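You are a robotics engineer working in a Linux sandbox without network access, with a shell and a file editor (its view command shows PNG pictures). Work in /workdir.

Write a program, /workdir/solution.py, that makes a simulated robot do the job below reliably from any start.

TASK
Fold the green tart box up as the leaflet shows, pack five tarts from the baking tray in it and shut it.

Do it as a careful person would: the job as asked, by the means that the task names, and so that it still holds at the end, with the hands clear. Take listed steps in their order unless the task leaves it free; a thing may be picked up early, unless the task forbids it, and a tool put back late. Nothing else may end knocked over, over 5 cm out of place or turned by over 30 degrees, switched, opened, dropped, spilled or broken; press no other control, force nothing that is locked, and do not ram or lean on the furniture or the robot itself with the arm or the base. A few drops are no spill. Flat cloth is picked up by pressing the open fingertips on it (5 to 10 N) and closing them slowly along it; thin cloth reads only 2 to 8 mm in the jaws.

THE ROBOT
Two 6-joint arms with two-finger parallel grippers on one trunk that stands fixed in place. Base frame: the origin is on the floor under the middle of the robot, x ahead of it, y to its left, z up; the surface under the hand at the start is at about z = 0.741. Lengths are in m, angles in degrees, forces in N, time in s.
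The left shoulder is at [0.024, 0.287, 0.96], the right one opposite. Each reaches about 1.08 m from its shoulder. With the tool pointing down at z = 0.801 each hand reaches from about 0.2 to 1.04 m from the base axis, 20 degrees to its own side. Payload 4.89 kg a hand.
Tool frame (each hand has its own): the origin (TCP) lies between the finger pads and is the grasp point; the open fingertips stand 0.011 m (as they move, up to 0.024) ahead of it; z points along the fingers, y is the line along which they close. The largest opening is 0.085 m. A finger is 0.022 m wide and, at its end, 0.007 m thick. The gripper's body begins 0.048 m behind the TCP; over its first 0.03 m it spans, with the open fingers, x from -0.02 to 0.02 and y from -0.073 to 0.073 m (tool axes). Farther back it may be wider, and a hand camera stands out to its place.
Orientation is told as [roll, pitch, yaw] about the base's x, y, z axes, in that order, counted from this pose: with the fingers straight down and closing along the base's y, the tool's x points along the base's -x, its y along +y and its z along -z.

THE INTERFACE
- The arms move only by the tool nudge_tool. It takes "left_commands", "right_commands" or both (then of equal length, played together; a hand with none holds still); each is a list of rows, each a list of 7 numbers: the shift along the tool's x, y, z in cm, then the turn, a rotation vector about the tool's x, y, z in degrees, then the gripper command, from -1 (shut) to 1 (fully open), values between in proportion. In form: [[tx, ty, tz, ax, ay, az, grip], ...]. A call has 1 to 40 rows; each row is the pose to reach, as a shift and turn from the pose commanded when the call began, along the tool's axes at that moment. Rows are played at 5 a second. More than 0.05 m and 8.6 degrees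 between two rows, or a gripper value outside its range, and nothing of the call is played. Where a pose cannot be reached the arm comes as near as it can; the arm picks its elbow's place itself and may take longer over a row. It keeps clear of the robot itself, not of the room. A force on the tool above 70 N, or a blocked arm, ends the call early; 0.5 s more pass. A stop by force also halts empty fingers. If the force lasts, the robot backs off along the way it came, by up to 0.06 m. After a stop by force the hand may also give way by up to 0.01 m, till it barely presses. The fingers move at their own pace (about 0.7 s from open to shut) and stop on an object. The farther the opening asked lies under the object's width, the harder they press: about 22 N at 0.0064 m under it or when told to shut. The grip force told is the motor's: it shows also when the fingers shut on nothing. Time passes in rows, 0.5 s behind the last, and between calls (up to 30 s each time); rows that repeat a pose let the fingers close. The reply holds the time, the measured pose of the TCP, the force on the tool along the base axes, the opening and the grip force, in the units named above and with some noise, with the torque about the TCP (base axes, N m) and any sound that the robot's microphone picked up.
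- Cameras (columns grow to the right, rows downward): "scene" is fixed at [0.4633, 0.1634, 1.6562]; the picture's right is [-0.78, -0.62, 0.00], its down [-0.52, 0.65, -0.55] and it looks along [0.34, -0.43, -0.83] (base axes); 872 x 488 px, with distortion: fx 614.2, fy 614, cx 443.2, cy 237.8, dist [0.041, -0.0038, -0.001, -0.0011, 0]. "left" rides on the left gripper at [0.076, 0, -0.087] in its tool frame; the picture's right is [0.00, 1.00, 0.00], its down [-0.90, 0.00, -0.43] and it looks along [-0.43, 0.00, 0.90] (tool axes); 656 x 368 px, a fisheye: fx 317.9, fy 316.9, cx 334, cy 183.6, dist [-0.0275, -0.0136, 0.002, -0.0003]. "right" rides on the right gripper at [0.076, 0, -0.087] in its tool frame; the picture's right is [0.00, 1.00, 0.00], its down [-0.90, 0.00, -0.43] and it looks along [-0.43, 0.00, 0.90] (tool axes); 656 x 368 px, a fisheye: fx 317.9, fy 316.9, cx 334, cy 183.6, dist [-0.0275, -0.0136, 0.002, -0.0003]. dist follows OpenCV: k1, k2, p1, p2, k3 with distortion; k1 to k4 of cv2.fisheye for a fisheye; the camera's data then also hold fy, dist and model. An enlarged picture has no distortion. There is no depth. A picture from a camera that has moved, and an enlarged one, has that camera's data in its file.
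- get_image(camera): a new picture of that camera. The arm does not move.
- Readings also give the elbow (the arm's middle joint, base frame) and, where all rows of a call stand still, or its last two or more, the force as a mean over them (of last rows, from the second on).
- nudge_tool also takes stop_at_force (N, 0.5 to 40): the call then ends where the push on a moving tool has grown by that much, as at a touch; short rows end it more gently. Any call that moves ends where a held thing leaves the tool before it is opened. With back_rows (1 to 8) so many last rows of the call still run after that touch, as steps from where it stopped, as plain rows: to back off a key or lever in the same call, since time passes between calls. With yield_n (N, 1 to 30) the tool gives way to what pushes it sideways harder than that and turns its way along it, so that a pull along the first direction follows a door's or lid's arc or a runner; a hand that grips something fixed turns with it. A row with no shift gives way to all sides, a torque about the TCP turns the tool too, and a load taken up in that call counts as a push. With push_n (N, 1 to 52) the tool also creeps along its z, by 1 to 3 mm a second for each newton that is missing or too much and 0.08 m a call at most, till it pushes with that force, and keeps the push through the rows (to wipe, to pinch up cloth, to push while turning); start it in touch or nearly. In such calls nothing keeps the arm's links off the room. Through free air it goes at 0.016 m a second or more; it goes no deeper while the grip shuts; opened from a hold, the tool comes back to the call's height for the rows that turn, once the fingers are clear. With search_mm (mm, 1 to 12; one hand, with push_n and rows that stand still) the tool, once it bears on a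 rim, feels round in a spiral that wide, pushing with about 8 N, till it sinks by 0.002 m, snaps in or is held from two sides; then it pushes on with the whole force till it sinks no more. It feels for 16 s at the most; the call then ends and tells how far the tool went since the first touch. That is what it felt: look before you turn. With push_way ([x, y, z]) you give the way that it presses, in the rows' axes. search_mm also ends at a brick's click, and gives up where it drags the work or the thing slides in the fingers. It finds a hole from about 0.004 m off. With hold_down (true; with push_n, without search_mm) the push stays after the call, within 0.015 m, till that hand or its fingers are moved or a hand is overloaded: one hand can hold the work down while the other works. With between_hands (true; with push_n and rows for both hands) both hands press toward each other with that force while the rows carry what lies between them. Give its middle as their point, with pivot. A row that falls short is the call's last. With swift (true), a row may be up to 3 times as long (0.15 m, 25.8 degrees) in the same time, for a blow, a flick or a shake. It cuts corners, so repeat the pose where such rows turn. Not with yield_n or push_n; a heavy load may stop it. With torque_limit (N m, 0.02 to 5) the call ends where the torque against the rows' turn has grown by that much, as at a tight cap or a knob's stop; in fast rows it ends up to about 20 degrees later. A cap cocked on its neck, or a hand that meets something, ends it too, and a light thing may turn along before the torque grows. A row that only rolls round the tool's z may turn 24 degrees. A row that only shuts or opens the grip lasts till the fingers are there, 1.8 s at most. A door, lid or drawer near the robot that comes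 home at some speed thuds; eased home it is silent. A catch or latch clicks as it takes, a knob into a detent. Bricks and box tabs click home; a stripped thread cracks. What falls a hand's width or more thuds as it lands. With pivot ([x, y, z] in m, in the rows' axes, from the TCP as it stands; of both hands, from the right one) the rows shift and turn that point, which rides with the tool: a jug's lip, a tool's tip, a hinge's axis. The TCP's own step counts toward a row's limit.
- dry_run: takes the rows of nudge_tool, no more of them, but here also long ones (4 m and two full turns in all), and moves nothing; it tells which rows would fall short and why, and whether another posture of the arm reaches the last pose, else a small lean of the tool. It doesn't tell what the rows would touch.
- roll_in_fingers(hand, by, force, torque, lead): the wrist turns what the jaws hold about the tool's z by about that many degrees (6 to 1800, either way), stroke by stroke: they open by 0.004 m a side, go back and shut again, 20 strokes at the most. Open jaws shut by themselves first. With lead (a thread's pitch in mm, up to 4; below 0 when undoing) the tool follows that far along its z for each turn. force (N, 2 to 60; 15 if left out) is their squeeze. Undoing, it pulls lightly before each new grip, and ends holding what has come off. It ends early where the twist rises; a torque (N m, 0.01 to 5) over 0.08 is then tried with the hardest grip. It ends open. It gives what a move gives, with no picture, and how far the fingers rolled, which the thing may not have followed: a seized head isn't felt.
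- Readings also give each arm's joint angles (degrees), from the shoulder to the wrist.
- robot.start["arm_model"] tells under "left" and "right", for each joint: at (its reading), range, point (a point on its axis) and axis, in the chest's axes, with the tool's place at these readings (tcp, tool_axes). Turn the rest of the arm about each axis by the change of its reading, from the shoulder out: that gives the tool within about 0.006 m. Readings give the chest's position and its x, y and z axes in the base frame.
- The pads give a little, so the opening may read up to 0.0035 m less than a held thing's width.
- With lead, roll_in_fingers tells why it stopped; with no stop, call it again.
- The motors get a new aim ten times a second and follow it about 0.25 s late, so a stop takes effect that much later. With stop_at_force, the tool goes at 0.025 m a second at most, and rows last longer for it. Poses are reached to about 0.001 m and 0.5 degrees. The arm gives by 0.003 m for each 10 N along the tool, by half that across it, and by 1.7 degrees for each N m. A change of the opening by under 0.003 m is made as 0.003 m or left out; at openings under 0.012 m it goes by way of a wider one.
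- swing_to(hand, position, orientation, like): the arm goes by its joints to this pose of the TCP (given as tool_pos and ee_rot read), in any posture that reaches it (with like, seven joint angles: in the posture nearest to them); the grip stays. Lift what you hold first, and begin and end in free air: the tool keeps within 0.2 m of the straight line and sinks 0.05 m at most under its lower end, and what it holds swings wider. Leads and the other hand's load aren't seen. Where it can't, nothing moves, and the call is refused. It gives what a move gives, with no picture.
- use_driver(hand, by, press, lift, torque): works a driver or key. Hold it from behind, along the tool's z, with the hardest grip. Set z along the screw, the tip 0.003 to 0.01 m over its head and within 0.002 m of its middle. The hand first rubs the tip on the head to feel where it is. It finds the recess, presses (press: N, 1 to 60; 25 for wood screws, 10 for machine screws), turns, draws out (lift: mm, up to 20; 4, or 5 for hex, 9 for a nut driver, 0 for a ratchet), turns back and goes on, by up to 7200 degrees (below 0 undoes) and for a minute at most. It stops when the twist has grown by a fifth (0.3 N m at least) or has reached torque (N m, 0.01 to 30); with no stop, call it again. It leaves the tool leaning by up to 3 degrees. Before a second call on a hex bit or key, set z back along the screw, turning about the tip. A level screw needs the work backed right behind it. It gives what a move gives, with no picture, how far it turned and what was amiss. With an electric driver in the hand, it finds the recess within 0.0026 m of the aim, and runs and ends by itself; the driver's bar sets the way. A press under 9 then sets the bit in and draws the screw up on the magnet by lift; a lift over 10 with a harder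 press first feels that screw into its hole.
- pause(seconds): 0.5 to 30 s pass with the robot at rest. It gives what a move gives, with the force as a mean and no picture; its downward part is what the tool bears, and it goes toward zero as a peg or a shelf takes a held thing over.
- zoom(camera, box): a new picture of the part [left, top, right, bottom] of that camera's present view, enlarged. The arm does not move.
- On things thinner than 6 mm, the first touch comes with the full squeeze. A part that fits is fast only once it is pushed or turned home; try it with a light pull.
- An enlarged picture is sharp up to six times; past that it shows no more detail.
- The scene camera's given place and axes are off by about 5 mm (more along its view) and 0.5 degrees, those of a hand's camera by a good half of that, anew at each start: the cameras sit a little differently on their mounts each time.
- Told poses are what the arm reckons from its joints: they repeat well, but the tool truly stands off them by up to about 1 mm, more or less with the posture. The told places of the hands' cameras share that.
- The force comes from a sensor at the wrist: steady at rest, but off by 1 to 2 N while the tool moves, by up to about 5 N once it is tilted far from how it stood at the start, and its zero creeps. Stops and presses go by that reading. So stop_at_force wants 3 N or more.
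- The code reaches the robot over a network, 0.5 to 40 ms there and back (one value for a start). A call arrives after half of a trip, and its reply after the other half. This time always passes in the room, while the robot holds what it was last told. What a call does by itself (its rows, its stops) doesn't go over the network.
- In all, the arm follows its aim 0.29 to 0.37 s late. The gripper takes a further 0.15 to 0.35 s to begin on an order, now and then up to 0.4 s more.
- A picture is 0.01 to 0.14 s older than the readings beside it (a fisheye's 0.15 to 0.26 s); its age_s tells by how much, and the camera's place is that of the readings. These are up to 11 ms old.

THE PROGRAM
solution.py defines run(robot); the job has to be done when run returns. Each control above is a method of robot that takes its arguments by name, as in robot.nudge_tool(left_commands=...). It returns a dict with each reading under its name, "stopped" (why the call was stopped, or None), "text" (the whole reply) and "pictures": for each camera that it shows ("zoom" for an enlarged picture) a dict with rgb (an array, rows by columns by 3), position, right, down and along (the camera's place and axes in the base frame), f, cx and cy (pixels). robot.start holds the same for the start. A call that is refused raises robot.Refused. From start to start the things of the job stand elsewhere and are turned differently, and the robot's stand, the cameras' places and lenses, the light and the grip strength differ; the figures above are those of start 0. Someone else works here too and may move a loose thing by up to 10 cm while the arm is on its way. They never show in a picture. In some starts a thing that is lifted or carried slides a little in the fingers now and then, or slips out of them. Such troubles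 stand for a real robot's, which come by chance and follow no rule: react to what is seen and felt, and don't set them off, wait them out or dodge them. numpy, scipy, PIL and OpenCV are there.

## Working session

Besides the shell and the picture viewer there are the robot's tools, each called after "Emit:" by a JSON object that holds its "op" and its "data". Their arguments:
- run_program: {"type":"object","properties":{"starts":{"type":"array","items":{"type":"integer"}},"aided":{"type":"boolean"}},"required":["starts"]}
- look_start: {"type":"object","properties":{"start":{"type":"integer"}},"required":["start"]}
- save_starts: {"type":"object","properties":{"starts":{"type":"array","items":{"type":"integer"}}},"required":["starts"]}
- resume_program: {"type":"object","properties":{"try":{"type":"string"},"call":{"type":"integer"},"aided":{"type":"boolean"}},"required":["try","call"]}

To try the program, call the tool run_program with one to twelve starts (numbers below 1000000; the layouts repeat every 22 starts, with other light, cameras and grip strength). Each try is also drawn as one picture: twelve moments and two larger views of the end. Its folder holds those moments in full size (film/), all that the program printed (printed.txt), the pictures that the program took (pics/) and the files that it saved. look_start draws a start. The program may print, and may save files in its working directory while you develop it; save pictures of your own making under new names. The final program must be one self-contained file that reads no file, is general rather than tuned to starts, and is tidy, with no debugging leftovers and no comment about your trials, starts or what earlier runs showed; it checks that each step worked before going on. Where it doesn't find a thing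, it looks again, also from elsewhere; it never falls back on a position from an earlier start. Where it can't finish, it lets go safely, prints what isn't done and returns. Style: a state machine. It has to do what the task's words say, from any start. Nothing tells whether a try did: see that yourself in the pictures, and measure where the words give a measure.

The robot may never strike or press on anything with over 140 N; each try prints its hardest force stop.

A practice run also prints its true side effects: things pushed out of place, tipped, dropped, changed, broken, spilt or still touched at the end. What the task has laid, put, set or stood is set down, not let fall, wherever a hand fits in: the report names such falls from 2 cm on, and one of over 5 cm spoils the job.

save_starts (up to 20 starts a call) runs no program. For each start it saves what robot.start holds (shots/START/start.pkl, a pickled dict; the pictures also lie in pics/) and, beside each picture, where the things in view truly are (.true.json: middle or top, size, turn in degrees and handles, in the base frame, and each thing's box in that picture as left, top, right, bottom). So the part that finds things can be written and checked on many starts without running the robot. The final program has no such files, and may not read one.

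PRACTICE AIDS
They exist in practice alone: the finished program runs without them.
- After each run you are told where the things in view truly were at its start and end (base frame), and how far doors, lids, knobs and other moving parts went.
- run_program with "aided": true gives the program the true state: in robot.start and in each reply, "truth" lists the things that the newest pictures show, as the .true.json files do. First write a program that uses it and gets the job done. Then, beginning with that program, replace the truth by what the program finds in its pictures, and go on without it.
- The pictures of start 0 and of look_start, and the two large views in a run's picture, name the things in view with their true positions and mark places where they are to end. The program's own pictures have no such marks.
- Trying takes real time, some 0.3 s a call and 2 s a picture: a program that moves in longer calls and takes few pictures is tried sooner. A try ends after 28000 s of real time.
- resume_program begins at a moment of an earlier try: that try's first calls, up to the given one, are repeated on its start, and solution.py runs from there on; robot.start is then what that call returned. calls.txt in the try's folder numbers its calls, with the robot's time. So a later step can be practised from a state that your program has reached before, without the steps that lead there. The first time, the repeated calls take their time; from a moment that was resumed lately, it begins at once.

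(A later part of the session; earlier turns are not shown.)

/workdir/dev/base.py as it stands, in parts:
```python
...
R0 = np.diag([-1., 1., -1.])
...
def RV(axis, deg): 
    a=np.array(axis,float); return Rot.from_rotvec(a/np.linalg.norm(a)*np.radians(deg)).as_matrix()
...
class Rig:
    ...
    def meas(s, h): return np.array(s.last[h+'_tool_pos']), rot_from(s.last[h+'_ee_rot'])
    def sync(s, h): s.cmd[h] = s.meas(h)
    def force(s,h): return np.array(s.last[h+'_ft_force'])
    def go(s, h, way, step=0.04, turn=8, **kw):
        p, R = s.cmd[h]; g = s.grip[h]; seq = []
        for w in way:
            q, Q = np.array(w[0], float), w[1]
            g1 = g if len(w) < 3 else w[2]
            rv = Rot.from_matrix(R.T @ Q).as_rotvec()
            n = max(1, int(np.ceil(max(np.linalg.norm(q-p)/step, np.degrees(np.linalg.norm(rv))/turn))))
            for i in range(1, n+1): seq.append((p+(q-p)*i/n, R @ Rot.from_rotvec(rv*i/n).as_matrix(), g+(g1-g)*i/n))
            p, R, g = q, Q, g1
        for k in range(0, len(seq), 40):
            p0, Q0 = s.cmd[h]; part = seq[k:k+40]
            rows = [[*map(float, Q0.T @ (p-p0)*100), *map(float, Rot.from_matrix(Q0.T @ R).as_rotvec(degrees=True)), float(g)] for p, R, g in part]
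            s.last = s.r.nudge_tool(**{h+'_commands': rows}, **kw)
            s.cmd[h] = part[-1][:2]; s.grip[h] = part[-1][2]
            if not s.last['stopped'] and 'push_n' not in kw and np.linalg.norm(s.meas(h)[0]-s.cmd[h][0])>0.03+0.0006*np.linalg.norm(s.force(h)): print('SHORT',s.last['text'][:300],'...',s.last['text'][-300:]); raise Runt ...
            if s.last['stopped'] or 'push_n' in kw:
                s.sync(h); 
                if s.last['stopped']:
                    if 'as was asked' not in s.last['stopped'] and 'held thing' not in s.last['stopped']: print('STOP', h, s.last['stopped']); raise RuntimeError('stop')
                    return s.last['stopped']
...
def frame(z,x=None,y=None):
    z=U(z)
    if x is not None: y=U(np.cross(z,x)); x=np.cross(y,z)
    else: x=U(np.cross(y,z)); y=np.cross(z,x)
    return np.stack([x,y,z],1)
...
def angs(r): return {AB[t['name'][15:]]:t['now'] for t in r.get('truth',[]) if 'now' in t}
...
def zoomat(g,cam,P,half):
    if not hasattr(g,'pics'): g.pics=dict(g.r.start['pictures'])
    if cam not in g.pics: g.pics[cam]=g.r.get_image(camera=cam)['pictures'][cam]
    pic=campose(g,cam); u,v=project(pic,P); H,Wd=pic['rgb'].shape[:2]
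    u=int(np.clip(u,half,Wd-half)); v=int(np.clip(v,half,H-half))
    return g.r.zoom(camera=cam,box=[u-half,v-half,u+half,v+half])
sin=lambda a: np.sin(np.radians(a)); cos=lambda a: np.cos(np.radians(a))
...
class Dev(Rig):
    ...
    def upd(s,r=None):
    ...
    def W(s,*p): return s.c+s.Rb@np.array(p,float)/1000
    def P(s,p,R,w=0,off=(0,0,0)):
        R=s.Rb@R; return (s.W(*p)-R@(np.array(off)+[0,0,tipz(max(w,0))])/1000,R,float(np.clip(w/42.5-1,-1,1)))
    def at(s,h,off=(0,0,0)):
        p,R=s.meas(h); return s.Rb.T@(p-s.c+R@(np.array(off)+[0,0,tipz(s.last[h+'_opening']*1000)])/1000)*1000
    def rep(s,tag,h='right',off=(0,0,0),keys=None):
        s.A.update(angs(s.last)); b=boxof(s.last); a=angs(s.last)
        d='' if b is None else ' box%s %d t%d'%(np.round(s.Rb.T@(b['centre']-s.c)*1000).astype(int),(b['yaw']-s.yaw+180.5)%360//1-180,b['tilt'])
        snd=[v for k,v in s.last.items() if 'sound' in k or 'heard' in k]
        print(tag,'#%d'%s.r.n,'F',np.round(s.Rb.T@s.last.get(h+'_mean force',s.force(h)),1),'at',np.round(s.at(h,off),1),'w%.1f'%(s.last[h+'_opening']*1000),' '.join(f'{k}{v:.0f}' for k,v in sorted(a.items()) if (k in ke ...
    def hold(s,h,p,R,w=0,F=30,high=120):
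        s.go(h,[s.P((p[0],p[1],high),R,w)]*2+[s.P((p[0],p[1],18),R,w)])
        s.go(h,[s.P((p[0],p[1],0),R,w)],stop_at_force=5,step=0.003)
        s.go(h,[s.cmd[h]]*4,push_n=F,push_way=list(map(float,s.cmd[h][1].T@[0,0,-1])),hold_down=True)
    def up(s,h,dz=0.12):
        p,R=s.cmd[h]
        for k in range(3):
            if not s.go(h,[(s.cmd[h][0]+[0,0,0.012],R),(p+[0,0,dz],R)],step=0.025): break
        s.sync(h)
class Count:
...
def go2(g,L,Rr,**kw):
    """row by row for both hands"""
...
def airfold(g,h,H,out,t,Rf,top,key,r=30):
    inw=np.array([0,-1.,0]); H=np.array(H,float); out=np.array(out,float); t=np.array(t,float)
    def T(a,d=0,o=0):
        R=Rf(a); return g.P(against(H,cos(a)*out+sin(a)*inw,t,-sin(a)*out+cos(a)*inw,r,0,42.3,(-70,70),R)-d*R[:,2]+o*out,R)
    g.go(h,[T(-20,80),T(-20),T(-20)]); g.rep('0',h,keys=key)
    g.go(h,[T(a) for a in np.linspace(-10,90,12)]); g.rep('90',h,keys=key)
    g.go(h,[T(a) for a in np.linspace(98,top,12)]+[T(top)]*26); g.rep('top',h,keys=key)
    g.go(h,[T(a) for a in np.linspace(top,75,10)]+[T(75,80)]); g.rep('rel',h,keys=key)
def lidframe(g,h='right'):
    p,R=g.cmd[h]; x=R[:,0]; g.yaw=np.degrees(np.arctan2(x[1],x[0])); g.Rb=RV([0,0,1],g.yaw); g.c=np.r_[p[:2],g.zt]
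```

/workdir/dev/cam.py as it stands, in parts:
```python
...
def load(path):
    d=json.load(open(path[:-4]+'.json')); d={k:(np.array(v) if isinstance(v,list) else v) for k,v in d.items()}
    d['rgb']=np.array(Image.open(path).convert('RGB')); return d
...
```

Emit:
{"op": "resume_program", "data": {"try": "045_start8", "call": 173, "aided": true}}

```text
start 8: the program ran to its end; ended at 493 s after 18 calls; force stops 0; side effects: tart box lid is still touched; picture: runs/047_start8/film.png
truly, at the start (base frame, m): green tart box middle [0.799, -0.149, 0.742], turned 170.0 degrees; tart middle [0.803, 0.127, 0.756], turned 40.0 degrees; green tart box inside top [0.799, -0.151, 0.744], turned 170.0 degrees; tart middle [0.811, 0.23, 0.756], turned -170.0 degrees; tart middle [0.755, 0.184, 0.756], turned 140.0 degrees; tart middle [0.859, 0.173, 0.756], turned 90.0 degrees; tart middle [0.707, 0.242, 0.756], turned -120.0 degrees; green tart box right back ear middle [0.669, -0.246, 0.742], turned to 0.0 degrees (shut 90.0, open 0.0); green tart box right side middle [0.688, -0.131, 0.742], turned to 0.0 degrees (shut 90.0, open 0.0); green tart box right lid wing middle [0.66, -0.362, 0.742], turned to 0.0 degrees (shut 90.0, open 0.0); green tart box right front ear middle [0.708, -0.015, 0.742], turned to -0.0 degrees (shut 90.0, open 0.0); baking tray middle [0.783, 0.207, 0.746], turned 40.0 degrees; green tart box back wall middle [0.78, -0.265, 0.742], turned to -0.0 degrees (shut 90.0, open 0.0); green tart box lid middle [0.761, -0.375, 0.742], turned to 0.0 degrees (shut 90.0, open 0.0); green tart box front wall middle [0.819, -0.034, 0.742], turned to -0.0 degrees (shut 90.0, open 0.0)
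truly, at the end (base frame, m): green tart box middle [0.699, -0.123, 0.743], turned -179.0 degrees; tart middle [0.803, 0.127, 0.756], turned 40.0 degrees; tart middle [0.811, 0.23, 0.756], turned -170.0 degrees; tart middle [0.755, 0.184, 0.756], turned 140.0 degrees; tart middle [0.859, 0.173, 0.756], turned 90.0 degrees; tart middle [0.707, 0.242, 0.756], turned -120.0 degrees; green tart box back wall middle [0.7, -0.221, 0.767], turned to 75.7 degrees (shut 90.0, open 0.0); green tart box left back ear middle [0.759, -0.211, 0.768], turned to 88.6 degrees (shut 90.0, open 0.0); green tart box right back ear middle [0.642, -0.212, 0.768], turned to 88.6 degrees (shut 90.0, open 0.0); green tart box lid middle [0.7, -0.168, 0.856], turned to 56.9 degrees (shut 90.0, open 0.0); green tart box left lid wing middle [0.777, -0.151, 0.845], turned to 103.3 degrees (shut 90.0, open 0.0); green tart box right lid wing middle [0.62, -0.152, 0.845], turned to 97.8 degrees (shut 90.0, open 0.0); green tart box wall top middle [0.698, -0.034, 0.794], turned to 80.0 degrees (shut 90.0, open 0.0); green tart box left side middle [0.786, -0.122, 0.768], turned to 89.5 degrees (shut 90.0, open 0.0); green tart box right side middle [0.612, -0.124, 0.768], turned to 89.5 degrees (shut 90.0, open 0.0); green tart box front wall middle [0.698, -0.031, 0.768], turned to 89.5 degrees (shut 90.0, open 0.0)
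truly, parts that move: green tart box right back ear turns from 90 (shut) to 0 (open) degrees: 0 at the start, 0 to 90 on the way, 88.6 at the end; green tart box right side turns from 90 (shut) to 0 (open) degrees: 0 at the start, 0 to 89.5 on the way, 89.5 at the end; green tart box right lid wing turns from 90 (shut) to 0 (open) degrees: 0 at the start, 0 to 97.8 on the way, 97.8 at the end; green tart box right front ear turns from 90 (shut) to 0 (open) degrees: -0 at the start, -0 to -0 on the way, -0 at the end; green tart box back wall turns from 90 (shut) to 0 (open) degrees: -0 at the start, -0 to 90.5 on the way, 75.7 at the end; green tart box lid turns from 90 (shut) to 0 (open) degrees: 0 at the start, 0 to 91.8 on the way, 56.9 at the end; green tart box front wall turns from 90 (shut) to 0 (open) degrees: -0 at the start, -0 to 89.6 on the way, 89.5 at the end; green tart box wall top turns from 90 (shut) to 0 (open) degrees: 80 at the start, 80 to 80 on the way, 80 at the end
tuck #174 F [-0.3  0.4 -0.8] at [ -0.3 -80.1  69. ] w0.0 BW90 FL99 LID73 RB90 RW98 box[0 0 0] 0 t0
t41 #175 F [-1.9  1.6  3.7] at [ 0.5 92.1 52.4] w0.0 BW90 FL100 LID76 RB90 RW98 box[1 0 0] 0 t0
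    L [0.1, -0.5, -1.0] [0.11, 0.16, -0.29]
t44 #176 F [-2.   1.6  2.7] at [ 0.3 92.4 52.4] w0.0 BW90 FL100 LID78 RB90 RW98 box[1 0 0] 0 t0
    L [-0.1, 0.2, -0.9] [0.19, 0.16, -0.25]
t46 #177 F [-2.   2.3  4.3] at [ 0.2 92.5 52.7] w0.0 BW90 FL101 LID80 RB90 RW98 box[0 0 0] 0 t0
    L [-0.2, 1.5, -0.9] [0.35, 0.12, -0.29]
away #178 F [ 0.4  0.9 -1. ] at [  -0.1 -199.8  119.9] w0.0 BW90 FL96 LID81 RB90 RW98 box[0 0 0] 0 t0
t50 #179 F [-2.   1.   3.5] at [ 0.1 92.  52.1] w0.0 BW90 FL94 LID85 RB90 RW98 box[ 0 -1  0] 0 t0
    L [0.03, 0.15, -0.32]
t53 #180 F [-2.8  1.   1.4] at [ 0.5 92.2 52.3] w0.0 BW90 FL92 LID88 RB90 RW98 box[0 0 0] 0 t0
    L [0.09, 0.17, -0.41]
t55 #181 F [-2.3  1.2  2.4] at [ 0.1 92.1 52.2] w0.0 BW90 FL91 LID90 RB90 RW98 box[0 0 0] 0 t0
    L [0.02, 0.13, -0.38]
t57 #182 F [-2.8  1.2  2.6] at [ 0.  92.1 52.3] w0.0 BW90 FL91 LID92 RB90 RW98 box[0 0 0] 0 t0
    L [0.2, 0.18, -0.43]
t59 #183 F [-1.1  2.9  8.2] at [-0.1 92.  54.2] w0.0 BW90 FL91 LID92 RB90 RW98 box[0 0 0] 0 t0
    L [0.64, 0.21, -0.29]
t45 #187 F [-2.1  0.4  1.1] at [-0.1 92.5 52. ] w0.0 BW89 FL95 LID81 LW103 RB90 RW98 box[ 1 -1  0] 0 t0
t30 #188 F [-1.8  0.1 -0.1] at [ 0.4 92.3 51.5] w0.0 BW85 FL91 LID71 LW103 RB89 RW98 box[ 1 -6  0] 0 t0
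t10 #189 F [-0.6 -0.2  0.2] at [ -0.3 103.2  51.4] w0.0 BW76 LID57 LW103 RB89 RW98 box[ 1 -6  1] 0 t0
```

```bash
cd /workdir
cat dev/cam.py; python3 - <<'EOF'
import json,glob,numpy as np
for s in range(20):
    T={};tarts=[]
    for f in glob.glob(f'shots/{s}/pics/*.true.json'):
        for t in json.load(open(f))['things']:
            if t['name']=='tart':
                if t['centre'] not in tarts: tarts.append(t['centre'])
                sz=t['size']
            else: T[t['name']]=t
    b=T.get('green tart box'); tr=T.get('baking tray'); ta=np.array(tarts)
    print(s,b and (b['centre'],b['yaw']%360),tr and (tr['centre'],tr['yaw']),len(ta),len(ta) and (ta[:,0].min(),ta[:,0].max(),ta[:,1].min(),ta[:,1].max()),sz,[k for k in T if 'tart box' not in k and k!='baking tray'])
EOF
```

```text
import json, numpy as np, cv2
from PIL import Image
def load(path):
    d=json.load(open(path[:-4]+'.json')); d={k:(np.array(v) if isinstance(v,list) else v) for k,v in d.items()}
    d['rgb']=np.array(Image.open(path).convert('RGB')); return d
def project(pic,P):
    d=np.asarray(P,float)-pic['position']
    x,y,z=d@pic['right'],d@pic['down'],d@pic['along']
    k=pic.get('dist'); 
    if pic.get('model')=='fisheye':
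        r=np.hypot(x,y)+1e-12; t=np.arctan2(r,z); t2=t*t
        s=t*(1+t2*(k[0]+t2*(k[1]+t2*(k[2]+t2*k[3]))))/r; u,v=x*s,y*s
    else:
        z=np.maximum(z,1e-4);u,v=x/z,y/z
        if k is not None:
            r2=u*u+v*v; s=1+r2*(k[0]+r2*(k[1]+r2*k[4]))
            u,v=u*s+2*k[2]*u*v+k[3]*(r2+2*u*u), v*s+k[2]*(r2+2*v*v)+2*k[3]*u*v
    return np.stack([pic['f']*u+pic['cx'],pic.get('fy',pic['f'])*v+pic['cy']],-1)
def rect(pic,o,ex,ey,xr,yr,res):
    xs=np.arange(xr[0],xr[1],res); ys=np.arange(yr[0],yr[1],res)
    P=o+xs[None,:,None]*ex+ys[:,None,None]*ey
    uv=project(pic,P).astype(np.float32)
    return cv2.remap(pic['rgb'],uv[...,0],uv[...,1],cv2.INTER_CUBIC)
def grid(im,xr,yr,res,step=0.01,lab=2):
    ov=im.copy()
    for i in range(int(np.ceil(xr[0]/step)),int(xr[1]/step)+1):
        u=int(round((i*step-xr[0])/res)); cv2.line(ov,(u,0),(u,im.shape[0]),(255,0,255),1)
    for i in range(int(np.ceil(yr[0]/step)),int(yr[1]/step)+1):
        u=int(round((i*step-yr[0])/res)); cv2.line(ov,(0,u),(im.shape[1],u),(255,0,255),1)
    im=cv2.addWeighted(im,0.8,ov,0.2,0)
    for i in range(int(np.ceil(xr[0]/step)),int(xr[1]/step)+1):
        u=int(round((i*step-xr[0])/res))
        if i%lab==0: cv2.putText(im,str(int(round(i*step*1000))),(u-10,12),0,0.4,(0,0,255),1)
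    for i in range(int(np.ceil(yr[0]/step)),int(yr[1]/step)+1):
        u=int(round((i*step-yr[0])/res))
        if i%lab==0: cv2.putText(im,str(int(round(i*step*1000))),(0,u+4),0,0.4,(0,0,255),1)
    return im
0 ([0.733, -0.329, 0.742], 200.0) None 5 (np.float64(0.777), np.float64(0.939), np.float64(-0.056), np.float64(0.031)) [0.05, 0.05, 0.022] []
1 ([0.714, -0.224, 0.745], 167.0) None 5 (np.float64(0.749), np.float64(0.888), np.float64(0.044), np.float64(0.167)) [0.05, 0.05, 0.022] []
2 ([0.695, -0.361, 0.733], 176.0) None 5 (np.float64(0.715), np.float64(0.85), np.float64(-0.051), np.float64(0.078)) [0.05, 0.05, 0.022] []
3 ([0.748, -0.212, 0.747], 190.0) None 5 (np.float64(0.822), np.float64(0.97), np.float64(0.118), np.float64(0.213)) [0.05, 0.05, 0.022] []
4 ([0.766, -0.144, 0.746], 187.0) ([0.775, 0.198, 0.75], -38.0) 5 (np.float64(0.7), np.float64(0.803), np.float64(0.117), np.float64(0.28)) [0.05, 0.05, 0.022] []
5 ([0.722, -0.215, 0.733], 175.0) None 5 (np.float64(0.715), np.float64(0.882), np.float64(0.136), np.float64(0.232)) [0.05, 0.05, 0.022] []
6 ([0.759, -0.252, 0.741], 153.0) ([0.772, 0.174, 0.744], -59.0) 5 (np.float64(0.689), np.float64(0.818), np.float64(0.104), np.float64(0.243)) [0.05, 0.05, 0.022] []
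7 ([0.816, -0.181, 0.745], 193.0) ([0.721, 0.108, 0.748], 108.0) 5 (np.float64(0.661), np.float64(0.804), np.float64(0.051), np.float64(0.166)) [0.05, 0.05, 0.022] []
8 ([0.799, -0.149, 0.742], 170.0) ([0.783, 0.207, 0.746], 40.0) 5 (np.float64(0.707), np.float64(0.859), np.float64(0.127), np.float64(0.242)) [0.05, 0.05, 0.022] []
9 ([0.749, -0.299, 0.735], 169.0) None 5 (np.float64(0.728), np.float64(0.811), np.float64(0.059), np.float64(0.208)) [0.05, 0.05, 0.022] []
10 ([0.824, -0.223, 0.732], 166.0) ([0.766, 0.094, 0.735], 83.0) 5 (np.float64(0.687), np.float64(0.844), np.float64(0.05), np.float64(0.13)) [0.05, 0.05, 0.022] []
11 ([0.826, -0.027, 0.738], 175.0) ([0.761, 0.308, 0.742], 122.0) 5 (np.float64(0.717), np.float64(0.843), np.float64(0.237), np.float64(0.378)) [0.05, 0.05, 0.022] []
12 ([0.835, -0.159, 0.75], 166.0) None 5 (np.float64(0.718), np.float64(0.88), np.float64(0.104), np.float64(0.189)) [0.05, 0.05, 0.022] []
13 ([0.805, -0.259, 0.748], 176.0) ([0.842, 0.104, 0.752], 20.0) 5 (np.float64(0.783), np.float64(0.901), np.float64(0.021), np.float64(0.162)) [0.05, 0.05, 0.022] []
14 ([0.829, -0.179, 0.746], 137.0) None 5 (np.float64(0.723), np.float64(0.873), np.float64(0.107), np.float64(0.18)) [0.05, 0.05, 0.022] []
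15 ([0.717, -0.23, 0.745], 193.0) None 5 (np.float64(0.772), np.float64(0.917), np.float64(0.032), np.float64(0.143)) [0.05, 0.05, 0.022] []
16 ([0.74, -0.173, 0.744], 143.0) None 5 (np.float64(0.745), np.float64(0.907), np.float64(0.084), np.float64(0.169)) [0.05, 0.05, 0.022] []
17 ([0.712, -0.378, 0.734], 205.0) None 5 (np.float64(0.764), np.float64(0.857), np.float64(-0.097), np.float64(0.068)) [0.05, 0.05, 0.022] []
18 ([0.701, -0.292, 0.746], 157.0) ([0.794, 0.136, 0.749], -40.0) 5 (np.float64(0.718), np.float64(0.822), np.float64(0.055), np.float64(0.217)) [0.05, 0.05, 0.022] []
19 ([0.722, -0.211, 0.739], 163.0) None 5 (np.float64(0.873), np.float64(0.996), np.float64(0.108), np.float64(0.252)) [0.05, 0.05, 0.022] []
```

```bash
cd /workdir; cat > dev/e.py <<'EOF'
def run(robot):
    g=Dev(Count(robot,116),0.7418); K=('BW','LID','FL','RW','LW')
    g.up('right',0.1); g.go('right',[g.P((0,200,250),VX)]); g.upd()
    l=np.array([0,cos(30),sin(30)]); O=np.array([0,-93,0]); RR=frame(-l,x=[1,0,0]); n=np.array([0,-sin(30),cos(30)])
    g.go('right',[g.P(O+500*l,RR,60)])
    RG=frame([-sin(20),0,-cos(20)],x=[1,0,0])
    def G(p,w,z=25):
        Q=RV([1,0,0],p); return g.P(O+Q@([0,-88.2,z]-O),Q@RG,w)
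    g.go('left',[G(0,40,100),G(0,40),G(0,0),G(0,0)])
    g.go('left',[G(p,0) for p in range(0,31,3)])
    g.go('right',[g.P(O+393*l-5*n,RR,60),g.P(O+393*l,RR,0),g.P(O+393*l,RR,0)],step=0.02); g.rep('rgrip',keys=K)
    def LID(p,b,a,s=157.5,w=0,f=0):
        Q=RV([1,0,0],p); H=O+Q@([0,91.5+51*cos(b),1.5+51*sin(b)]-O); a+=b+p; d=np.array([0,cos(a),sin(a)]); e=np.array([0,cos(a+f),sin(a+f)])
        return g.P(H+173*d+(s-173)*e,frame(-e,x=[1,0,0]),w)
    go2(g,[G(30-a,0) for a in range(0,31,3)],[LID(30-a,1.3*a,0.7*a) for a in range(0,31,3)]); g.rep('60',keys=K)
    g.go('right',[LID(0,b,20) for b in range(40,91,5)]); g.rep('up',keys=K)
    g.go('right',[LID(0,97,22)]*25); g.rep('up',keys=K)
    g.go('right',[LID(0,80,22),LID(0,68,22),LID(0,68,22)]); g.rep('back',keys=K)
    g.go('left',[G(0,40),G(0,40)]); g.up('left'); g.rep('lrel','left',keys=K)
    lidframe(g); z=g.at('right')[2]
    def RW(sx):
        def f(a):
            ph=np.interp(a,[0,160],[20,55]); return frame([-sx*cos(ph),sin(ph),-0.6],x=[0,0,-1])
        return f
    airfold(g,'left',(81.7,0,z-40),(1,0,0),(0,0,1),RW(1),172,K)
    g.go('left',[g.P((200,-250,220),RW(1)(160))])
    g.c[0]=0.78; g.yaw+=78; g.Rb=RV([0,0,1],g.yaw)
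    g.go('right',[g.P((0,0,z),VX)],turn=5); g.rep('yaw',keys=K)
    g.go('left',[g.P((-200,-100,220),RW(-1)(160))])
    airfold(g,'left',(-81.7,0,z-40),(-1,0,0),(0,0,1),RW(-1),172,K)
    g.go('left',[([0.6,0.1,1.0],R0)])
    g.c[:2]=(0.71,-0.26); g.yaw=180; g.Rb=RV([0,0,1],g.yaw)
    g.go('right',[g.P((0,0,z),VX)],turn=5); g.rep('yaw',keys=K)
    g.c=g.W(0,-110.6,0)
    g.go('right',[LID(0,68,22,w=10)]*2+[LID(0,68,22,183,10)]+[LID(0,68,22,183,0)]*2); g.rep('shallow',keys=K)
    for b,a,f in ((40,10,10),(15,20,30),(5,25,60),(0,25,90),(0,25,115)):
        g.go('right',[LID(0,b,a,183,0,f)]*2,step=0.02); g.rep('f%d'%f,keys=K)
    g.go('right',[LID(0,0,25,90+93,0,90),LID(0,5,25,183,0,60),LID(0,30,20,183,0,55),LID(0,50,20,183,0,55)],step=0.02); g.rep('back',keys=K)
    g.go('right',[LID(0,50,20,183,60,55)]*3); g.go('right',[LID(0,50,20,260,60,55)],step=0.02); g.rep('free',keys=K)
EOF
cat dev/base.py dev/e.py > solution.py
```

```text
(no output)
```

Emit:
{"op": "resume_program", "data": {"try": "034_start8", "call": 116, "aided": true}}

```text
start 8: the program ran to its end; ended at 377 s after 34 calls; force stops 0; side effects: none; picture: runs/048_start8/film.png
truly, at the start (base frame, m): green tart box middle [0.799, -0.149, 0.742], turned 170.0 degrees; tart middle [0.803, 0.127, 0.756], turned 40.0 degrees; green tart box inside top [0.799, -0.151, 0.744], turned 170.0 degrees; tart middle [0.811, 0.23, 0.756], turned -170.0 degrees; tart middle [0.755, 0.184, 0.756], turned 140.0 degrees; tart middle [0.859, 0.173, 0.756], turned 90.0 degrees; tart middle [0.707, 0.242, 0.756], turned -120.0 degrees; green tart box right back ear middle [0.669, -0.246, 0.742], turned to 0.0 degrees (shut 90.0, open 0.0); green tart box right side middle [0.688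, -0.131, 0.742], turned to 0.0 degrees (shut 90.0, open 0.0); green tart box right lid wing middle [0.66, -0.362, 0.742], turned to 0.0 degrees (shut 90.0, open 0.0); green tart box right front ear middle [0.708, -0.015, 0.742], turned to -0.0 degrees (shut 90.0, open 0.0); baking tray middle [0.783, 0.207, 0.746], turned 40.0 degrees; green tart box back wall middle [0.78, -0.265, 0.742], turned to -0.0 degrees (shut 90.0, open 0.0); green tart box lid middle [0.761, -0.375, 0.742], turned to 0.0 degrees (shut 90.0, open 0.0); green tart box front wall middle [0.819, -0.034, 0.742], turned to -0.0 degrees (shut 90.0, open 0.0)
truly, at the end (base frame, m): green tart box middle [0.709, -0.149, 0.742], turned 180.0 degrees; tart middle [0.803, 0.127, 0.756], turned 40.0 degrees; green tart box inside top [0.709, -0.151, 0.744], turned 180.0 degrees; tart middle [0.811, 0.23, 0.756], turned -170.0 degrees; tart middle [0.755, 0.184, 0.756], turned 140.0 degrees; tart middle [0.859, 0.173, 0.756], turned 90.0 degrees; tart middle [0.707, 0.242, 0.756], turned -120.0 degrees; green tart box lid flap middle [0.709, -0.373, 0.927], turned to 52.5 degrees (shut 90.0, open 0.0); green tart box lid middle [0.709, -0.334, 0.834], turned to 37.3 degrees (shut 90.0, open 0.0); green tart box left lid wing middle [0.793, -0.32, 0.847], turned to 84.1 degrees (shut 90.0, open 0.0); green tart box right lid wing middle [0.623, -0.319, 0.847], turned to 80.3 degrees (shut 90.0, open 0.0); green tart box left back ear middle [0.768, -0.243, 0.769], turned to 79.2 degrees (shut 90.0, open 0.0); green tart box right back ear middle [0.65, -0.242, 0.769], turned to 79.7 degrees (shut 90.0, open 0.0); green tart box back wall middle [0.709, -0.265, 0.752], turned to 20.6 degrees (shut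 90.0, open 0.0); green tart box wall top middle [0.709, -0.06, 0.794], turned to 79.3 degrees (shut 90.0, open 0.0); green tart box right front ear middle [0.652, -0.06, 0.769], turned to 89.6 degrees (shut 90.0, open 0.0)
truly, parts that move: green tart box right back ear turns from 90 (shut) to 0 (open) degrees: 0 at the start, -60.2 to 152.5 on the way, 79.7 at the end; green tart box right side turns from 90 (shut) to 0 (open) degrees: 0 at the start, 0 to 155.3 on the way, 88.7 at the end; green tart box right lid wing turns from 90 (shut) to 0 (open) degrees: 0 at the start, 0 to 145.5 on the way, 80.3 at the end; green tart box right front ear turns from 90 (shut) to 0 (open) degrees: -0 at the start, -60.3 to 152.3 on the way, 89.6 at the end; green tart box back wall turns from 90 (shut) to 0 (open) degrees: -0 at the start, -0 to 45.1 on the way, 20.6 at the end; green tart box lid turns from 90 (shut) to 0 (open) degrees: 0 at the start, 0 to 87.3 on the way, 37.3 at the end; green tart box front wall turns from 90 (shut) to 0 (open) degrees: -0 at the start, -0 to 90.6 on the way, 89.5 at the end; green tart box left side turns from 90 (shut) to 0 (open) degrees: 0 at the start, 0 to 151.4 on the way, 88.6 at the end
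rgrip #122 F [1.  1.2 1.1] at [ -0.  247.1 196.4] w2.8 FL0 LID0 box[  1 -13  46] 0 t29
60 #123 F [1.9 3.  0.4] at [ -0.7 211.1 169.1] w3.2 FL-3 LID42 box[0 1 6] 0 t2
up #124 F [-0.3  7.6 -4.2] at [ -0.6  41.6 199.3] w6.0 FL-13 LID87 box[ 0  2 21] 0 t11
up #125 F [-0.2  3.  -0.8] at [ -0.2  21.3 194.3] w3.6 FL-3 LID37 box[ 1 -1  3] 0 t1
back #126 F [ 0.2  0.5 -0.9] at [ -0.7 123.8 204.4] w3.2 FL-2 LID32 box[1 0 2] 0 t1
lrel #128 F [-0.5 -0.  -0.4] at [ -0.6 -88.1 144.7] w40.5 FL-0 LID38 LW0 RW0 box[  2 -12   5] 0 t2
0 #129 F [ 2.   1.1 -0.3] at [101.   38.6 164.4] w0.0 BW45 FL-0 LID39 LW0 RW-0 box[   1 -123    5] 0 t2
90 #130 F [ 3.8  4.  -1.3] at [ 93.4 -29.4 163.3] w0.0 BW42 FL1 LID40 LW0 RW80 box[  -7 -130    5] -1 t3
top #131 F [ 3.4 -1.2 -1.6] at [ 54. -14. 163.] w0.0 BW41 FL-0 LID42 LW0 RW146 box[  -2 -123    5] 0 t3
rel #132 F [-0.2  1.  -1.3] at [154.3 -67.3 204.4] w0.0 BW41 FL-0 LID43 LW0 RW80 box[   0 -125    5] 0 t3
yaw #134 F [ 0.  -0.4 -0.3] at [ 12.4   3.2 202.3] w2.8 BW40 FL0 LID47 LW0 RW80 box[   1 -129    6] 0 t4
0 #136 F [ 1.2 -0.3 -1.3] at [-99.7  38.3 164.4] w0.0 BW40 FL0 LID47 LW0 RW80 box[   1 -129    6] 0 t4
90 #137 F [-5.   0.  -1.9] at [-94.4 -29.9 164.9] w0.0 BW40 FL1 LID46 LW60 RW80 box[   7 -130    5] 1 t4
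top #138 F [-0.4 -4.9 -1.4] at [-52.5 -15.7 163.4] w0.0 BW40 FL-1 LID48 LW145 RW80 box[   1 -123    6] -1 t4
rel #139 F [ 1.5 -0.  -1.3] at [-154.5  -67.   205.1] w0.0 BW40 FL-0 LID47 LW84 RW80 box[   1 -129    6] 0 t4
yaw #141 F [-0.1  0.2 -0.3] at [ -0.   12.9 205.7] w2.8 BW40 FL-0 LID43 LW84 RW80 box[   4 -125    7] 0 t3
shallow #142 F [ 0.1  0.  -0.4] at [ -0.1 124.7 232.3] w2.8 BW40 FL0 LID43 LW84 RW80 box[  2 -16   6] 0 t3
f10 #143 F [ 1.  -0.1  0.7] at [ -0.  257.  168.1] w2.8 BW21 FL4 LID31 LW84 RW80 box[4 6 1] 1 t0
f30 #144 F [0.9 0.7 2.3] at [ -0.2 293.6 113.2] w2.8 BW20 FL25 LID35 LW84 RW80 box[ 3  9 32] 0 t20
f60 #145 F [0.2 0.4 1.3] at [ -0.5 297.7  91.6] w2.8 BW20 FL59 LID26 LW84 RW80 box[ 0  5 32] 0 t20
f90 #146 F [-1.2  0.8  0.9] at [ -0.2 299.3  72.6] w2.8 BW20 FL91 LID20 LW84 RW80 box[-1  5 32] -1 t20
f115 #147 F [-2.   1.3  0.5] at [ -0.8 295.5  70.2] w2.8 BW20 FL116 LID20 LW84 RW80 box[-1  6 31] 0 t20
back #148 F [-1.7  0.1 -1. ] at [  0.1 190.4 207.7] w2.8 BW21 FL52 LID45 LW84 RW80 box[1 0 7] 0 t4
free #150 F [-1.7  0.1 -0.3] at [  0.6 151.  272.8] w60.3 BW21 FL52 LID37 LW84 RW80 box[1 0 0] 0 t0
```

```bash
cd /workdir
python3 - <<'EOF'
s=open('dev/base.py').read()
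old=s[s.index("            if not s.last['stopped'] and 'push_n' not in kw and np.linalg"):s.index("            if s.last['stopped'] or 'push_n' in kw:")]
new="""            err=np.linalg.norm(s.meas(h)[0]-s.cmd[h][0])-0.0006*np.linalg.norm(s.force(h))
            if not s.last['stopped'] and 'push_n' not in kw and err>0.004:
                print('SHORT',h,s.r.n,np.round((s.meas(h)[0]-s.cmd[h][0])*1000),s.last[h+'_joint angles'],[l for l in s.last['text'].split('\\n') if not l.startswith(('left','right','chest','clock'))]); s.sync(h)
                if err>0.03: raise RuntimeError('short')
"""
open('dev/base.py','w').write(s.replace(old,new))
s=open('dev/e.py').read()
a=s.index("    go2(g,[G(30-a,0)"); b=s.index("    lidframe(g)")
s=s[:a]+"""    go2(g,[G(30-a,0) for a in range(0,31,3)],[LID(30-a,0.3*a,0.8*a) for a in range(0,31,3)]); g.rep('33',keys=K)
    g.go('left',[G(0,40),G(0,40)]); g.up('left',0.08); g.rep('lrel','left',keys=K)
    RL=frame([0,sin(35),-cos(35)],x=[1,0,0])
    g.hold('left',(0,50),RL,0,F=30,high=105); g.rep('hold','left',keys=K)
    for a0,a1 in ((33,50),(50,70),(70,90),(90,105)):
        d=np.linalg.norm(g.cmd['right'][0]-LID(0,a0-20,20)[0])
        g.go('right',[LID(0,b-20,20) for b in np.linspace(a0,a1,8)]+[LID(0,a1-20,20)]*(20 if a1>100 else 4),push_n=10,push_way=[0,0,-1],hold_down=True); g.rep('up',keys=K); print(angs(g.r.get_image(camera='left')).get('BW'))
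    g.go('right',[LID(0,80,22),LID(0,68,22),LID(0,68,22)]); g.rep('back',keys=K); g.sync('right'); g.go('right',[LID(0,68,22)]*2)
    g.up('left'); g.rep('lrel','left',keys=K)
"""+s[b:]
open('dev/e.py','w').write(s)
EOF
cat dev/base.py dev/e.py > solution.py
```

```text
(no output)
```

Emit:
{"op": "resume_program", "data": {"try": "034_start8", "call": 116, "aided": true}}

```text
start 8: the program ran to its end; ended at 399 s after 45 calls; force stops 0; side effects: none; picture: runs/049_start8/film.png
truly, at the start (base frame, m): green tart box middle [0.799, -0.149, 0.742], turned 170.0 degrees; tart middle [0.803, 0.127, 0.756], turned 40.0 degrees; green tart box inside top [0.799, -0.151, 0.744], turned 170.0 degrees; tart middle [0.811, 0.23, 0.756], turned -170.0 degrees; tart middle [0.755, 0.184, 0.756], turned 140.0 degrees; tart middle [0.859, 0.173, 0.756], turned 90.0 degrees; tart middle [0.707, 0.242, 0.756], turned -120.0 degrees; green tart box right back ear middle [0.669, -0.246, 0.742], turned to 0.0 degrees (shut 90.0, open 0.0); green tart box right side middle [0.688, -0.131, 0.742], turned to 0.0 degrees (shut 90.0, open 0.0); green tart box right lid wing middle [0.66, -0.362, 0.742], turned to 0.0 degrees (shut 90.0, open 0.0); green tart box right front ear middle [0.708, -0.015, 0.742], turned to -0.0 degrees (shut 90.0, open 0.0); baking tray middle [0.783, 0.207, 0.746], turned 40.0 degrees; green tart box back wall middle [0.78, -0.265, 0.742], turned to -0.0 degrees (shut 90.0, open 0.0); green tart box lid middle [0.761, -0.375, 0.742], turned to 0.0 degrees (shut 90.0, open 0.0); green tart box front wall middle [0.819, -0.034, 0.742], turned to -0.0 degrees (shut 90.0, open 0.0)
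truly, at the end (base frame, m): green tart box middle [0.711, -0.132, 0.742], turned -180.0 degrees; green tart box inside top [0.711, -0.134, 0.744], turned -180.0 degrees; tart middle [0.811, 0.23, 0.756], turned -170.0 degrees; tart middle [0.859, 0.173, 0.756], turned 90.0 degrees; green tart box lid flap middle [0.712, -0.382, 0.916], turned to 60.2 degrees (shut 90.0, open 0.0); green tart box right lid wing middle [0.63, -0.315, 0.851], turned to 90.9 degrees (shut 90.0, open 0.0); green tart box left lid wing middle [0.792, -0.314, 0.851], turned to 94.3 degrees (shut 90.0, open 0.0); green tart box lid middle [0.712, -0.326, 0.834], turned to 8.1 degrees (shut 90.0, open 0.0); green tart box right back ear middle [0.653, -0.223, 0.769], turned to 84.1 degrees (shut 90.0, open 0.0); green tart box left back ear middle [0.77, -0.223, 0.769], turned to 84.1 degrees (shut 90.0, open 0.0); green tart box wall top middle [0.71, -0.044, 0.794], turned to 80.4 degrees (shut 90.0, open 0.0); green tart box back wall middle [0.712, -0.244, 0.758], turned to 36.8 degrees (shut 90.0, open 0.0); green tart box front wall middle [0.71, -0.04, 0.768], turned to 89.5 degrees (shut 90.0, open 0.0); green tart box inner wall middle [0.711, -0.047, 0.769], turned to 98.7 degrees (shut 90.0, open 0.0); green tart box right side middle [0.624, -0.132, 0.768], turned to 88.6 degrees (shut 90.0, open 0.0); green tart box left side middle [0.798, -0.132, 0.768], turned to 88.6 degrees (shut 90.0, open 0.0)
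truly, parts that move: green tart box right back ear turns from 90 (shut) to 0 (open) degrees: 0 at the start, 0 to 90 on the way, 84.1 at the end; green tart box right side turns from 90 (shut) to 0 (open) degrees: 0 at the start, 0 to 89.9 on the way, 88.6 at the end; green tart box right lid wing turns from 90 (shut) to 0 (open) degrees: 0 at the start, -0.9 to 155.9 on the way, 90.9 at the end; green tart box right front ear turns from 90 (shut) to 0 (open) degrees: -0 at the start, -0 to -0 on the way, -0 at the end; green tart box back wall turns from 90 (shut) to 0 (open) degrees: -0 at the start, -2.7 to 90.5 on the way, 36.8 at the end; green tart box lid turns from 90 (shut) to 0 (open) degrees: 0 at the start, -1.4 to 22.7 on the way, 8.1 at the end; green tart box front wall turns from 90 (shut) to 0 (open) degrees: -0 at the start, -0 to 90 on the way, 89.5 at the end; green tart box wall top turns from 90 (shut) to 0 (open) degrees: 81 at the start, 80.3 to 81.4 on the way, 80.4 at the end
-1 LID23 RW0 box[-2  1  0] 0 t0
28.0
up #131 F [-0.1 -5.1 -9.4] at [  0.5 179.5 188.6] w3.2 BW54 FL1 LID14 LW0 RW0 box[-2  1  0] 0 t0
54.2
up #133 F [ 2.5 -1.  -8.5] at [  0.6 109.6 206.8] w3.2 BW73 FL2 LID16 LW0 RW0 box[-2  1  0] 0 t0
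73.1
up #135 F [  0.2   2.2 -16.7] at [ -0.6  56.5 204.8] w3.2 BW90 FL3 LID12 LW0 RW0 box[-3  1  0] 0 t0
90.5
back #137 F [ -1.8  -2.9 -13.7] at [ -1.  109.7 207.7] w3.2 BW76 FL3 LID12 LW0 RW0 box[-3  1  0] 0 t0
SHORT left 139 [  0.  -2. -18.] [27.8, 64.4, 0.0, 41.6, 122.7, 58.8, 30.1] []
lrel #139 F [ 0.5  1.  -1.1] at [ -1.3  52.  104.1] w0.0 BW72 FL1 LID17 LW0 RW0 box[-2  6  2] 0 t1
0 #140 F [ 1.5  0.8 -0.5] at [100.2  37.6 170.4] w0.0 BW73 FL1 LID17 LW0 RW-1 box[  -2 -102    2] 0 t1
90 #141 F [ 4.2  5.1 -1.5] at [ 94.  -28.6 170.4] w0.0 BW72 FL2 LID16 LW0 RW74 box[  -9 -109    2] -2 t1
top #142 F [ 4.5 -1.8 -1.8] at [ 54.3 -15.  170.2] w0.0 BW73 FL0 LID17 LW0 RW156 box[  -5 -100    2] 0 t1
rel #143 F [-0.4  1.3 -1.7] at [154.4 -67.6 210.4] w0.0 BW74 FL0 LID17 LW0 RW91 box[  -2 -101    2] 0 t1
yaw #145 F [-0.2  0.  -0.3] at [  2.5   0.6 209.1] w2.8 BW73 FL0 LID16 LW0 RW91 box[   3 -107    2] 0 t1
0 #147 F [ 1.3 -0.3 -1.1] at [-100.    38.   170.2] w0.0 BW73 FL0 LID16 LW0 RW91 box[   3 -107    2] 0 t1
90 #148 F [-3.5  4.5 -1.1] at [-93.7 -29.3 170.3] w0.0 BW72 FL2 LID16 LW73 RW91 box[  12 -116    2] 3 t1
top #149 F [-3.  -3.3 -1.1] at [-54.4 -14.8 170.7] w0.0 BW72 FL-0 LID18 LW161 RW91 box[   6 -106    3] 0 t1
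rel #150 F [ 1.5 -0.2 -1.4] at [-155.1  -67.3  210.4] w0.0 BW72 FL0 LID17 LW94 RW91 box[   3 -108    2] 0 t1
yaw #152 F [-0.1  0.2 -0.2] at [  0.1   1.7 209.2] w2.8 BW74 FL0 LID17 LW94 RW91 box[   1 -103    2] 0 t1
shallow #153 F [ 0.  -0.2 -0.2] at [ -0.2 112.3 231.3] w3.2 BW68 FL4 LID14 LW94 RW91 box[-2 -3  8] 0 t5
f10 #154 F [ 1.  -0.5  0.9] at [  0.1 249.  176.6] w3.2 BW44 FL4 LID12 LW94 RW91 box[ 0 29  1] 0 t0
f30 #155 F [1.4 1.4 3.5] at [  0.7 290.2 124.7] w4.8 BW28 FL26 LID20 LW94 RW91 box[-3 22 14] 0 t8
f60 #156 F [0.4 0.6 2.4] at [  0.6 295.9 104.7] w6.0 BW27 FL58 LID19 LW94 RW91 box[-3 14 22] 0 t13
f90 #157 F [-1.   0.4  0.2] at [  1.  298.   85.4] w2.8 BW25 FL92 LID10 LW94 RW91 box[-1  2 18] 0 t11
f115 #158 F [-2.6  1.1  1.4] at [  0.6 294.2  83. ] w2.8 BW25 FL116 LID13 LW94 RW91 box[ 0  0 23] 0 t14
back #159 F [-2.1  0.3 -0.4] at [  0.3 179.8 211.5] w2.8 BW48 FL62 LID11 LW94 RW91 box[  0 -18   7] 0 t4
free #161 F [-1.8  0.4 -0.1] at [  0.  134.4 274.1] w59.6 BW37 FL60 LID8 LW94 RW91 box[ -1 -17   0] 0 t0
```

```bash
cd /workdir; cp dev/e.py dev/e_lid.py
cat > dev/e.py <<'EOF'
def run(robot):
    g=Dev(Count(robot,161),0.7418); K=('BW','LID','FL','RW','LW','RB','LB')
    RT=lambda t: frame([0,sin(t),-cos(t)],x=[1,0,0])
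    RS=frame([0,sin(40),-cos(40)],x=[0,-1,0]); o=(-11,0,0)
    g.go('right',[g.P((0,250,330),VX),g.P((0,340,200),RT(-50)),g.P((0,320,40),RT(-50))])
    g.go('left',[g.P((0,-110,100),RS),g.P((0,-110,35),RS),g.P((0,-94,38),RS,0,o)]); g.rep('stop','left',keys=K)
    off=(0,6.5,0)
    def B(a,t,r=40): return g.P((0,91.5+r*cos(a)+1.5*sin(a),1.5+r*sin(a)-1.5*cos(a)),RT(t),0,off)
    g.go('right',[g.P((0,220,50),RT(-50)),g.P((0,140,12),RT(-50)),B(25,-50)],step=0.015); g.rep('under',keys=K)
    g.go('right',[B(a,np.interp(a,[15,92],[-50,-25])) for a in np.linspace(30,94,12)]+[B(94,-25)]*15); g.rep('bw',keys=K); print('    L',g.last['left_ft_force'])
    def C(t,dy=-1.5,dz=0): return g.P((0,93+dy,53+dz),RT(t),0,(0,12.3,-14))
    g.go('right',[C(t) for t in range(-10,34,4)]+[C(34)]*10); g.rep('t34',keys=K)
    S=lambda y,z: g.P((0,y,z),RS,0,o)
    g.go('left',[S(-115,38),S(-115,102)],step=0.02)
    for y,z in ((-95,102),(-85,98),(-78,94),(-74,92)):
        g.go('left',[S(y,z)]*3,step=0.004); g.rep('tuck','left',o,keys=K)
    for k0 in (0,0.5):
        ks=np.linspace(k0,k0+0.5,6)
        go2(g,[S(-74-7*k,92-30*k) for k in ks],[C(34+15*k) for k in ks]); g.rep('down','left',o,keys=K); print('    R',g.last['right_ft_force'])
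    g.go('left',[S(-110,69),S(-200,120)],step=0.02); g.rep('away','left',o,keys=K)
    for t in (53,57):
        g.go('right',[C(t)]*3,turn=2); g.rep('t%d'%t,off=(0,12.3,-14),keys=K); print('    L',g.last['right_wrist_torque'])
        if np.linalg.norm(g.force('right'))>20: break
    g.r.pause(seconds=5)
    for t,dy in ((45,-1),(30,-1),(10,15)):
        g.go('right',[C(t,dy,0)]*8,turn=3); g.rep('t%d'%t,off=(0,12.3,-14),keys=K)
    g.up('right'); g.last=g.r.pause(seconds=30); g.rep('end')
    g.r.get_image(camera='left'); g.r.get_image(camera='right'); zoomat(g,'scene',g.c,70)
EOF
cat dev/base.py dev/e.py > solution.py
```

```text
(no output)
```

Emit:
{"op": "resume_program", "data": {"try": "049_start8", "call": 161, "aided": true}}

```text
start 8: the program ran to its end; ended at 488 s after 25 calls; force stops 0; side effects: none; picture: runs/050_start8/film.png
truly, at the start (base frame, m): green tart box middle [0.799, -0.149, 0.742], turned 170.0 degrees; tart middle [0.803, 0.127, 0.756], turned 40.0 degrees; green tart box inside top [0.799, -0.151, 0.744], turned 170.0 degrees; tart middle [0.811, 0.23, 0.756], turned -170.0 degrees; tart middle [0.755, 0.184, 0.756], turned 140.0 degrees; tart middle [0.859, 0.173, 0.756], turned 90.0 degrees; tart middle [0.707, 0.242, 0.756], turned -120.0 degrees; green tart box right back ear middle [0.669, -0.246, 0.742], turned to 0.0 degrees (shut 90.0, open 0.0); green tart box right side middle [0.688, -0.131, 0.742], turned to 0.0 degrees (shut 90.0, open 0.0); green tart box right lid wing middle [0.66, -0.362, 0.742], turned to 0.0 degrees (shut 90.0, open 0.0); green tart box right front ear middle [0.708, -0.015, 0.742], turned to -0.0 degrees (shut 90.0, open 0.0); baking tray middle [0.783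, 0.207, 0.746], turned 40.0 degrees; green tart box back wall middle [0.78, -0.265, 0.742], turned to -0.0 degrees (shut 90.0, open 0.0); green tart box lid middle [0.761, -0.375, 0.742], turned to 0.0 degrees (shut 90.0, open 0.0); green tart box front wall middle [0.819, -0.034, 0.742], turned to -0.0 degrees (shut 90.0, open 0.0)
truly, at the end (base frame, m): green tart box middle [0.711, -0.131, 0.743], turned -180.0 degrees; tart middle [0.803, 0.127, 0.756], turned 40.0 degrees; green tart box inside top [0.712, -0.133, 0.744], turned -180.0 degrees; tart middle [0.811, 0.23, 0.756], turned -170.0 degrees; tart middle [0.755, 0.184, 0.756], turned 140.0 degrees; tart middle [0.859, 0.173, 0.756], turned 90.0 degrees; green tart box wall top middle [0.711, -0.042, 0.794], turned to 80.4 degrees (shut 90.0, open 0.0); green tart box back wall middle [0.712, -0.223, 0.768], turned to 88.7 degrees (shut 90.0, open 0.0); green tart box front wall middle [0.711, -0.039, 0.768], turned to 89.5 degrees (shut 90.0, open 0.0); green tart box right back ear middle [0.654, -0.22, 0.768], turned to 89.5 degrees (shut 90.0, open 0.0); green tart box left back ear middle [0.77, -0.219, 0.768], turned to 89.5 degrees (shut 90.0, open 0.0); green tart box inner wall middle [0.711, -0.046, 0.769], turned to 98.7 degrees (shut 90.0, open 0.0); green tart box lid flap middle [0.711, -0.05, 0.769], turned to 87.7 degrees (shut 90.0, open 0.0); green tart box lid middle [0.712, -0.137, 0.792], turned to 92.3 degrees (shut 90.0, open 0.0); green tart box right front ear middle [0.654, -0.043, 0.768], turned to 89.6 degrees (shut 90.0, open 0.0); baking tray middle [0.783, 0.207, 0.746], turned 40.0 degrees
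truly, parts that move: green tart box right back ear turns from 90 (shut) to 0 (open) degrees: 0 at the start, 0 to 90 on the way, 89.5 at the end; green tart box right side turns from 90 (shut) to 0 (open) degrees: 0 at the start, 0 to 89.9 on the way, 89.3 at the end; green tart box right lid wing turns from 90 (shut) to 0 (open) degrees: 0 at the start, -0.9 to 155.9 on the way, 90.9 at the end; green tart box right front ear turns from 90 (shut) to 0 (open) degrees: -0 at the start, -0 to 89.6 on the way, 89.6 at the end; green tart box back wall turns from 90 (shut) to 0 (open) degrees: -0 at the start, -2.7 to 90.5 on the way, 88.7 at the end; green tart box lid turns from 90 (shut) to 0 (open) degrees: 0 at the start, -1.4 to 92.3 on the way, 92.3 at the end; green tart box front wall turns from 90 (shut) to 0 (open) degrees: -0 at the start, -0 to 90 on the way, 89.5 at the end; green tart box wall top turns from 90 (shut) to 0 (open) degrees: 81 at the start, 80.3 to 81.4 on the way, 80.4 at the end
stop #163 F [ 0.1  0.8 -0.8] at [   0.  -102.7   30.6] w0.0 FL60 LB84 LID8 LW94 RB84 RW91 box[0 0 0] 0 t0
under #164 F [1.5 0.8 0.8] at [  0.2 132.9  11.9] w0.0 BW53 LB86 LID9 LW94 RB86 RW91 box[ 0 -1  0] 0 t0
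bw #165 F [0.8 2.7 0.4] at [-0.7 97.7 39.1] w0.0 BW90 LB90 LID10 LW94 RB90 RW91 box[-1  0  5] 1 t3
    L [-0.1, 2.1, -0.8]
t34 #166 F [-1.6  1.   0.8] at [ -0.4 110.3  48.6] w0.0 BW90 FL60 LB90 LID67 LW94 RB90 RW91 box[-1 -1  0] 0 t0
tuck #168 F [ 0.4  1.1 -0.6] at [ -0.1 -94.7 101.3] w0.0 BW90 FL60 LB90 LID67 LW94 RB90 RW91 box[-1 -2  0] 0 t0
tuck #169 F [ 0.3 -0.1 -0.5] at [ -0.1 -85.3  97.5] w0.0 BW90 FL73 LB90 LID68 LW94 RB90 RW91 box[-1 -1  0] 0 t0
tuck #170 F [-0.1 -1.6 -0.1] at [ -0.2 -79.   93.9] w0.0 BW89 FL87 LB90 LID69 LW94 RB90 RW91 box[-1  0  0] 0 t0
tuck #171 F [-0.1 -1.9  0.5] at [ -0.1 -74.9  91.6] w0.0 BW89 FL98 LB90 LID69 LW94 RB90 RW91 box[-1  0  0] 0 t0
down #172 F [ 0.3 -1.7 -0.7] at [ -0.2 -78.   76.4] w0.0 BW89 FL97 LB90 LID76 LW94 RB90 RW91 box[0 0 0] 0 t0
    R [2.5, -2.9, 2.7]
down #173 F [ 0.5  0.2 -0.6] at [ -0.2 -80.7  61.9] w0.0 BW89 FL94 LB90 LID84 LW94 RB90 RW91 box[0 0 0] 0 t0
    R [1.3, -2.9, 3.8]
away #174 F [ 0.1  1.5 -0.5] at [   0.  -200.2  119.3] w0.0 BW89 FL93 LB90 LID84 LW94 RB90 RW91 box[0 0 0] 0 t0
t53 #175 F [-2.3  1.   2.9] at [-0.3 91.8 53.6] w0.0 BW89 FL91 LB90 LID88 LW94 RB90 RW91 box[0 0 0] 0 t0
    L [0.18, 0.19, -0.34]
t57 #176 F [-2.7  0.7  1.9] at [-0.5 92.  53.9] w0.0 BW89 LB90 LID92 LW94 RB90 RW91 box[0 0 0] 0 t0
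    L [0.14, 0.17, -0.38]
t45 #178 F [-2.2  0.2  0.1] at [-0.6 92.8 52.9] w0.0 BW89 LB90 LID92 LW94 RB90 RW91 box[-1 -1  1] 0 t0
t30 #179 F [-1.7 -0.2 -0.2] at [-0.9 92.9 53.3] w0.0 BW89 LB90 LID92 LW94 RB90 RW91 box[ 0 -1  1] 0 t0
t10 #180 F [-0.8 -0.2  0. ] at [ -0.2 108.6  53.2] w0.0 BW89 LB90 LID92 LW94 RB90 RW91 box[ 0 -1  1] 0 t0
end #182 F [-0.6 -0.  -0. ] at [ -0.2 123.6 161.2] w0.0 BW89 FL88 FW90 IW99 LB90 LID92 LW94 RB90 RW91 WT80 box[ 0 -1  1] 0 t0
```

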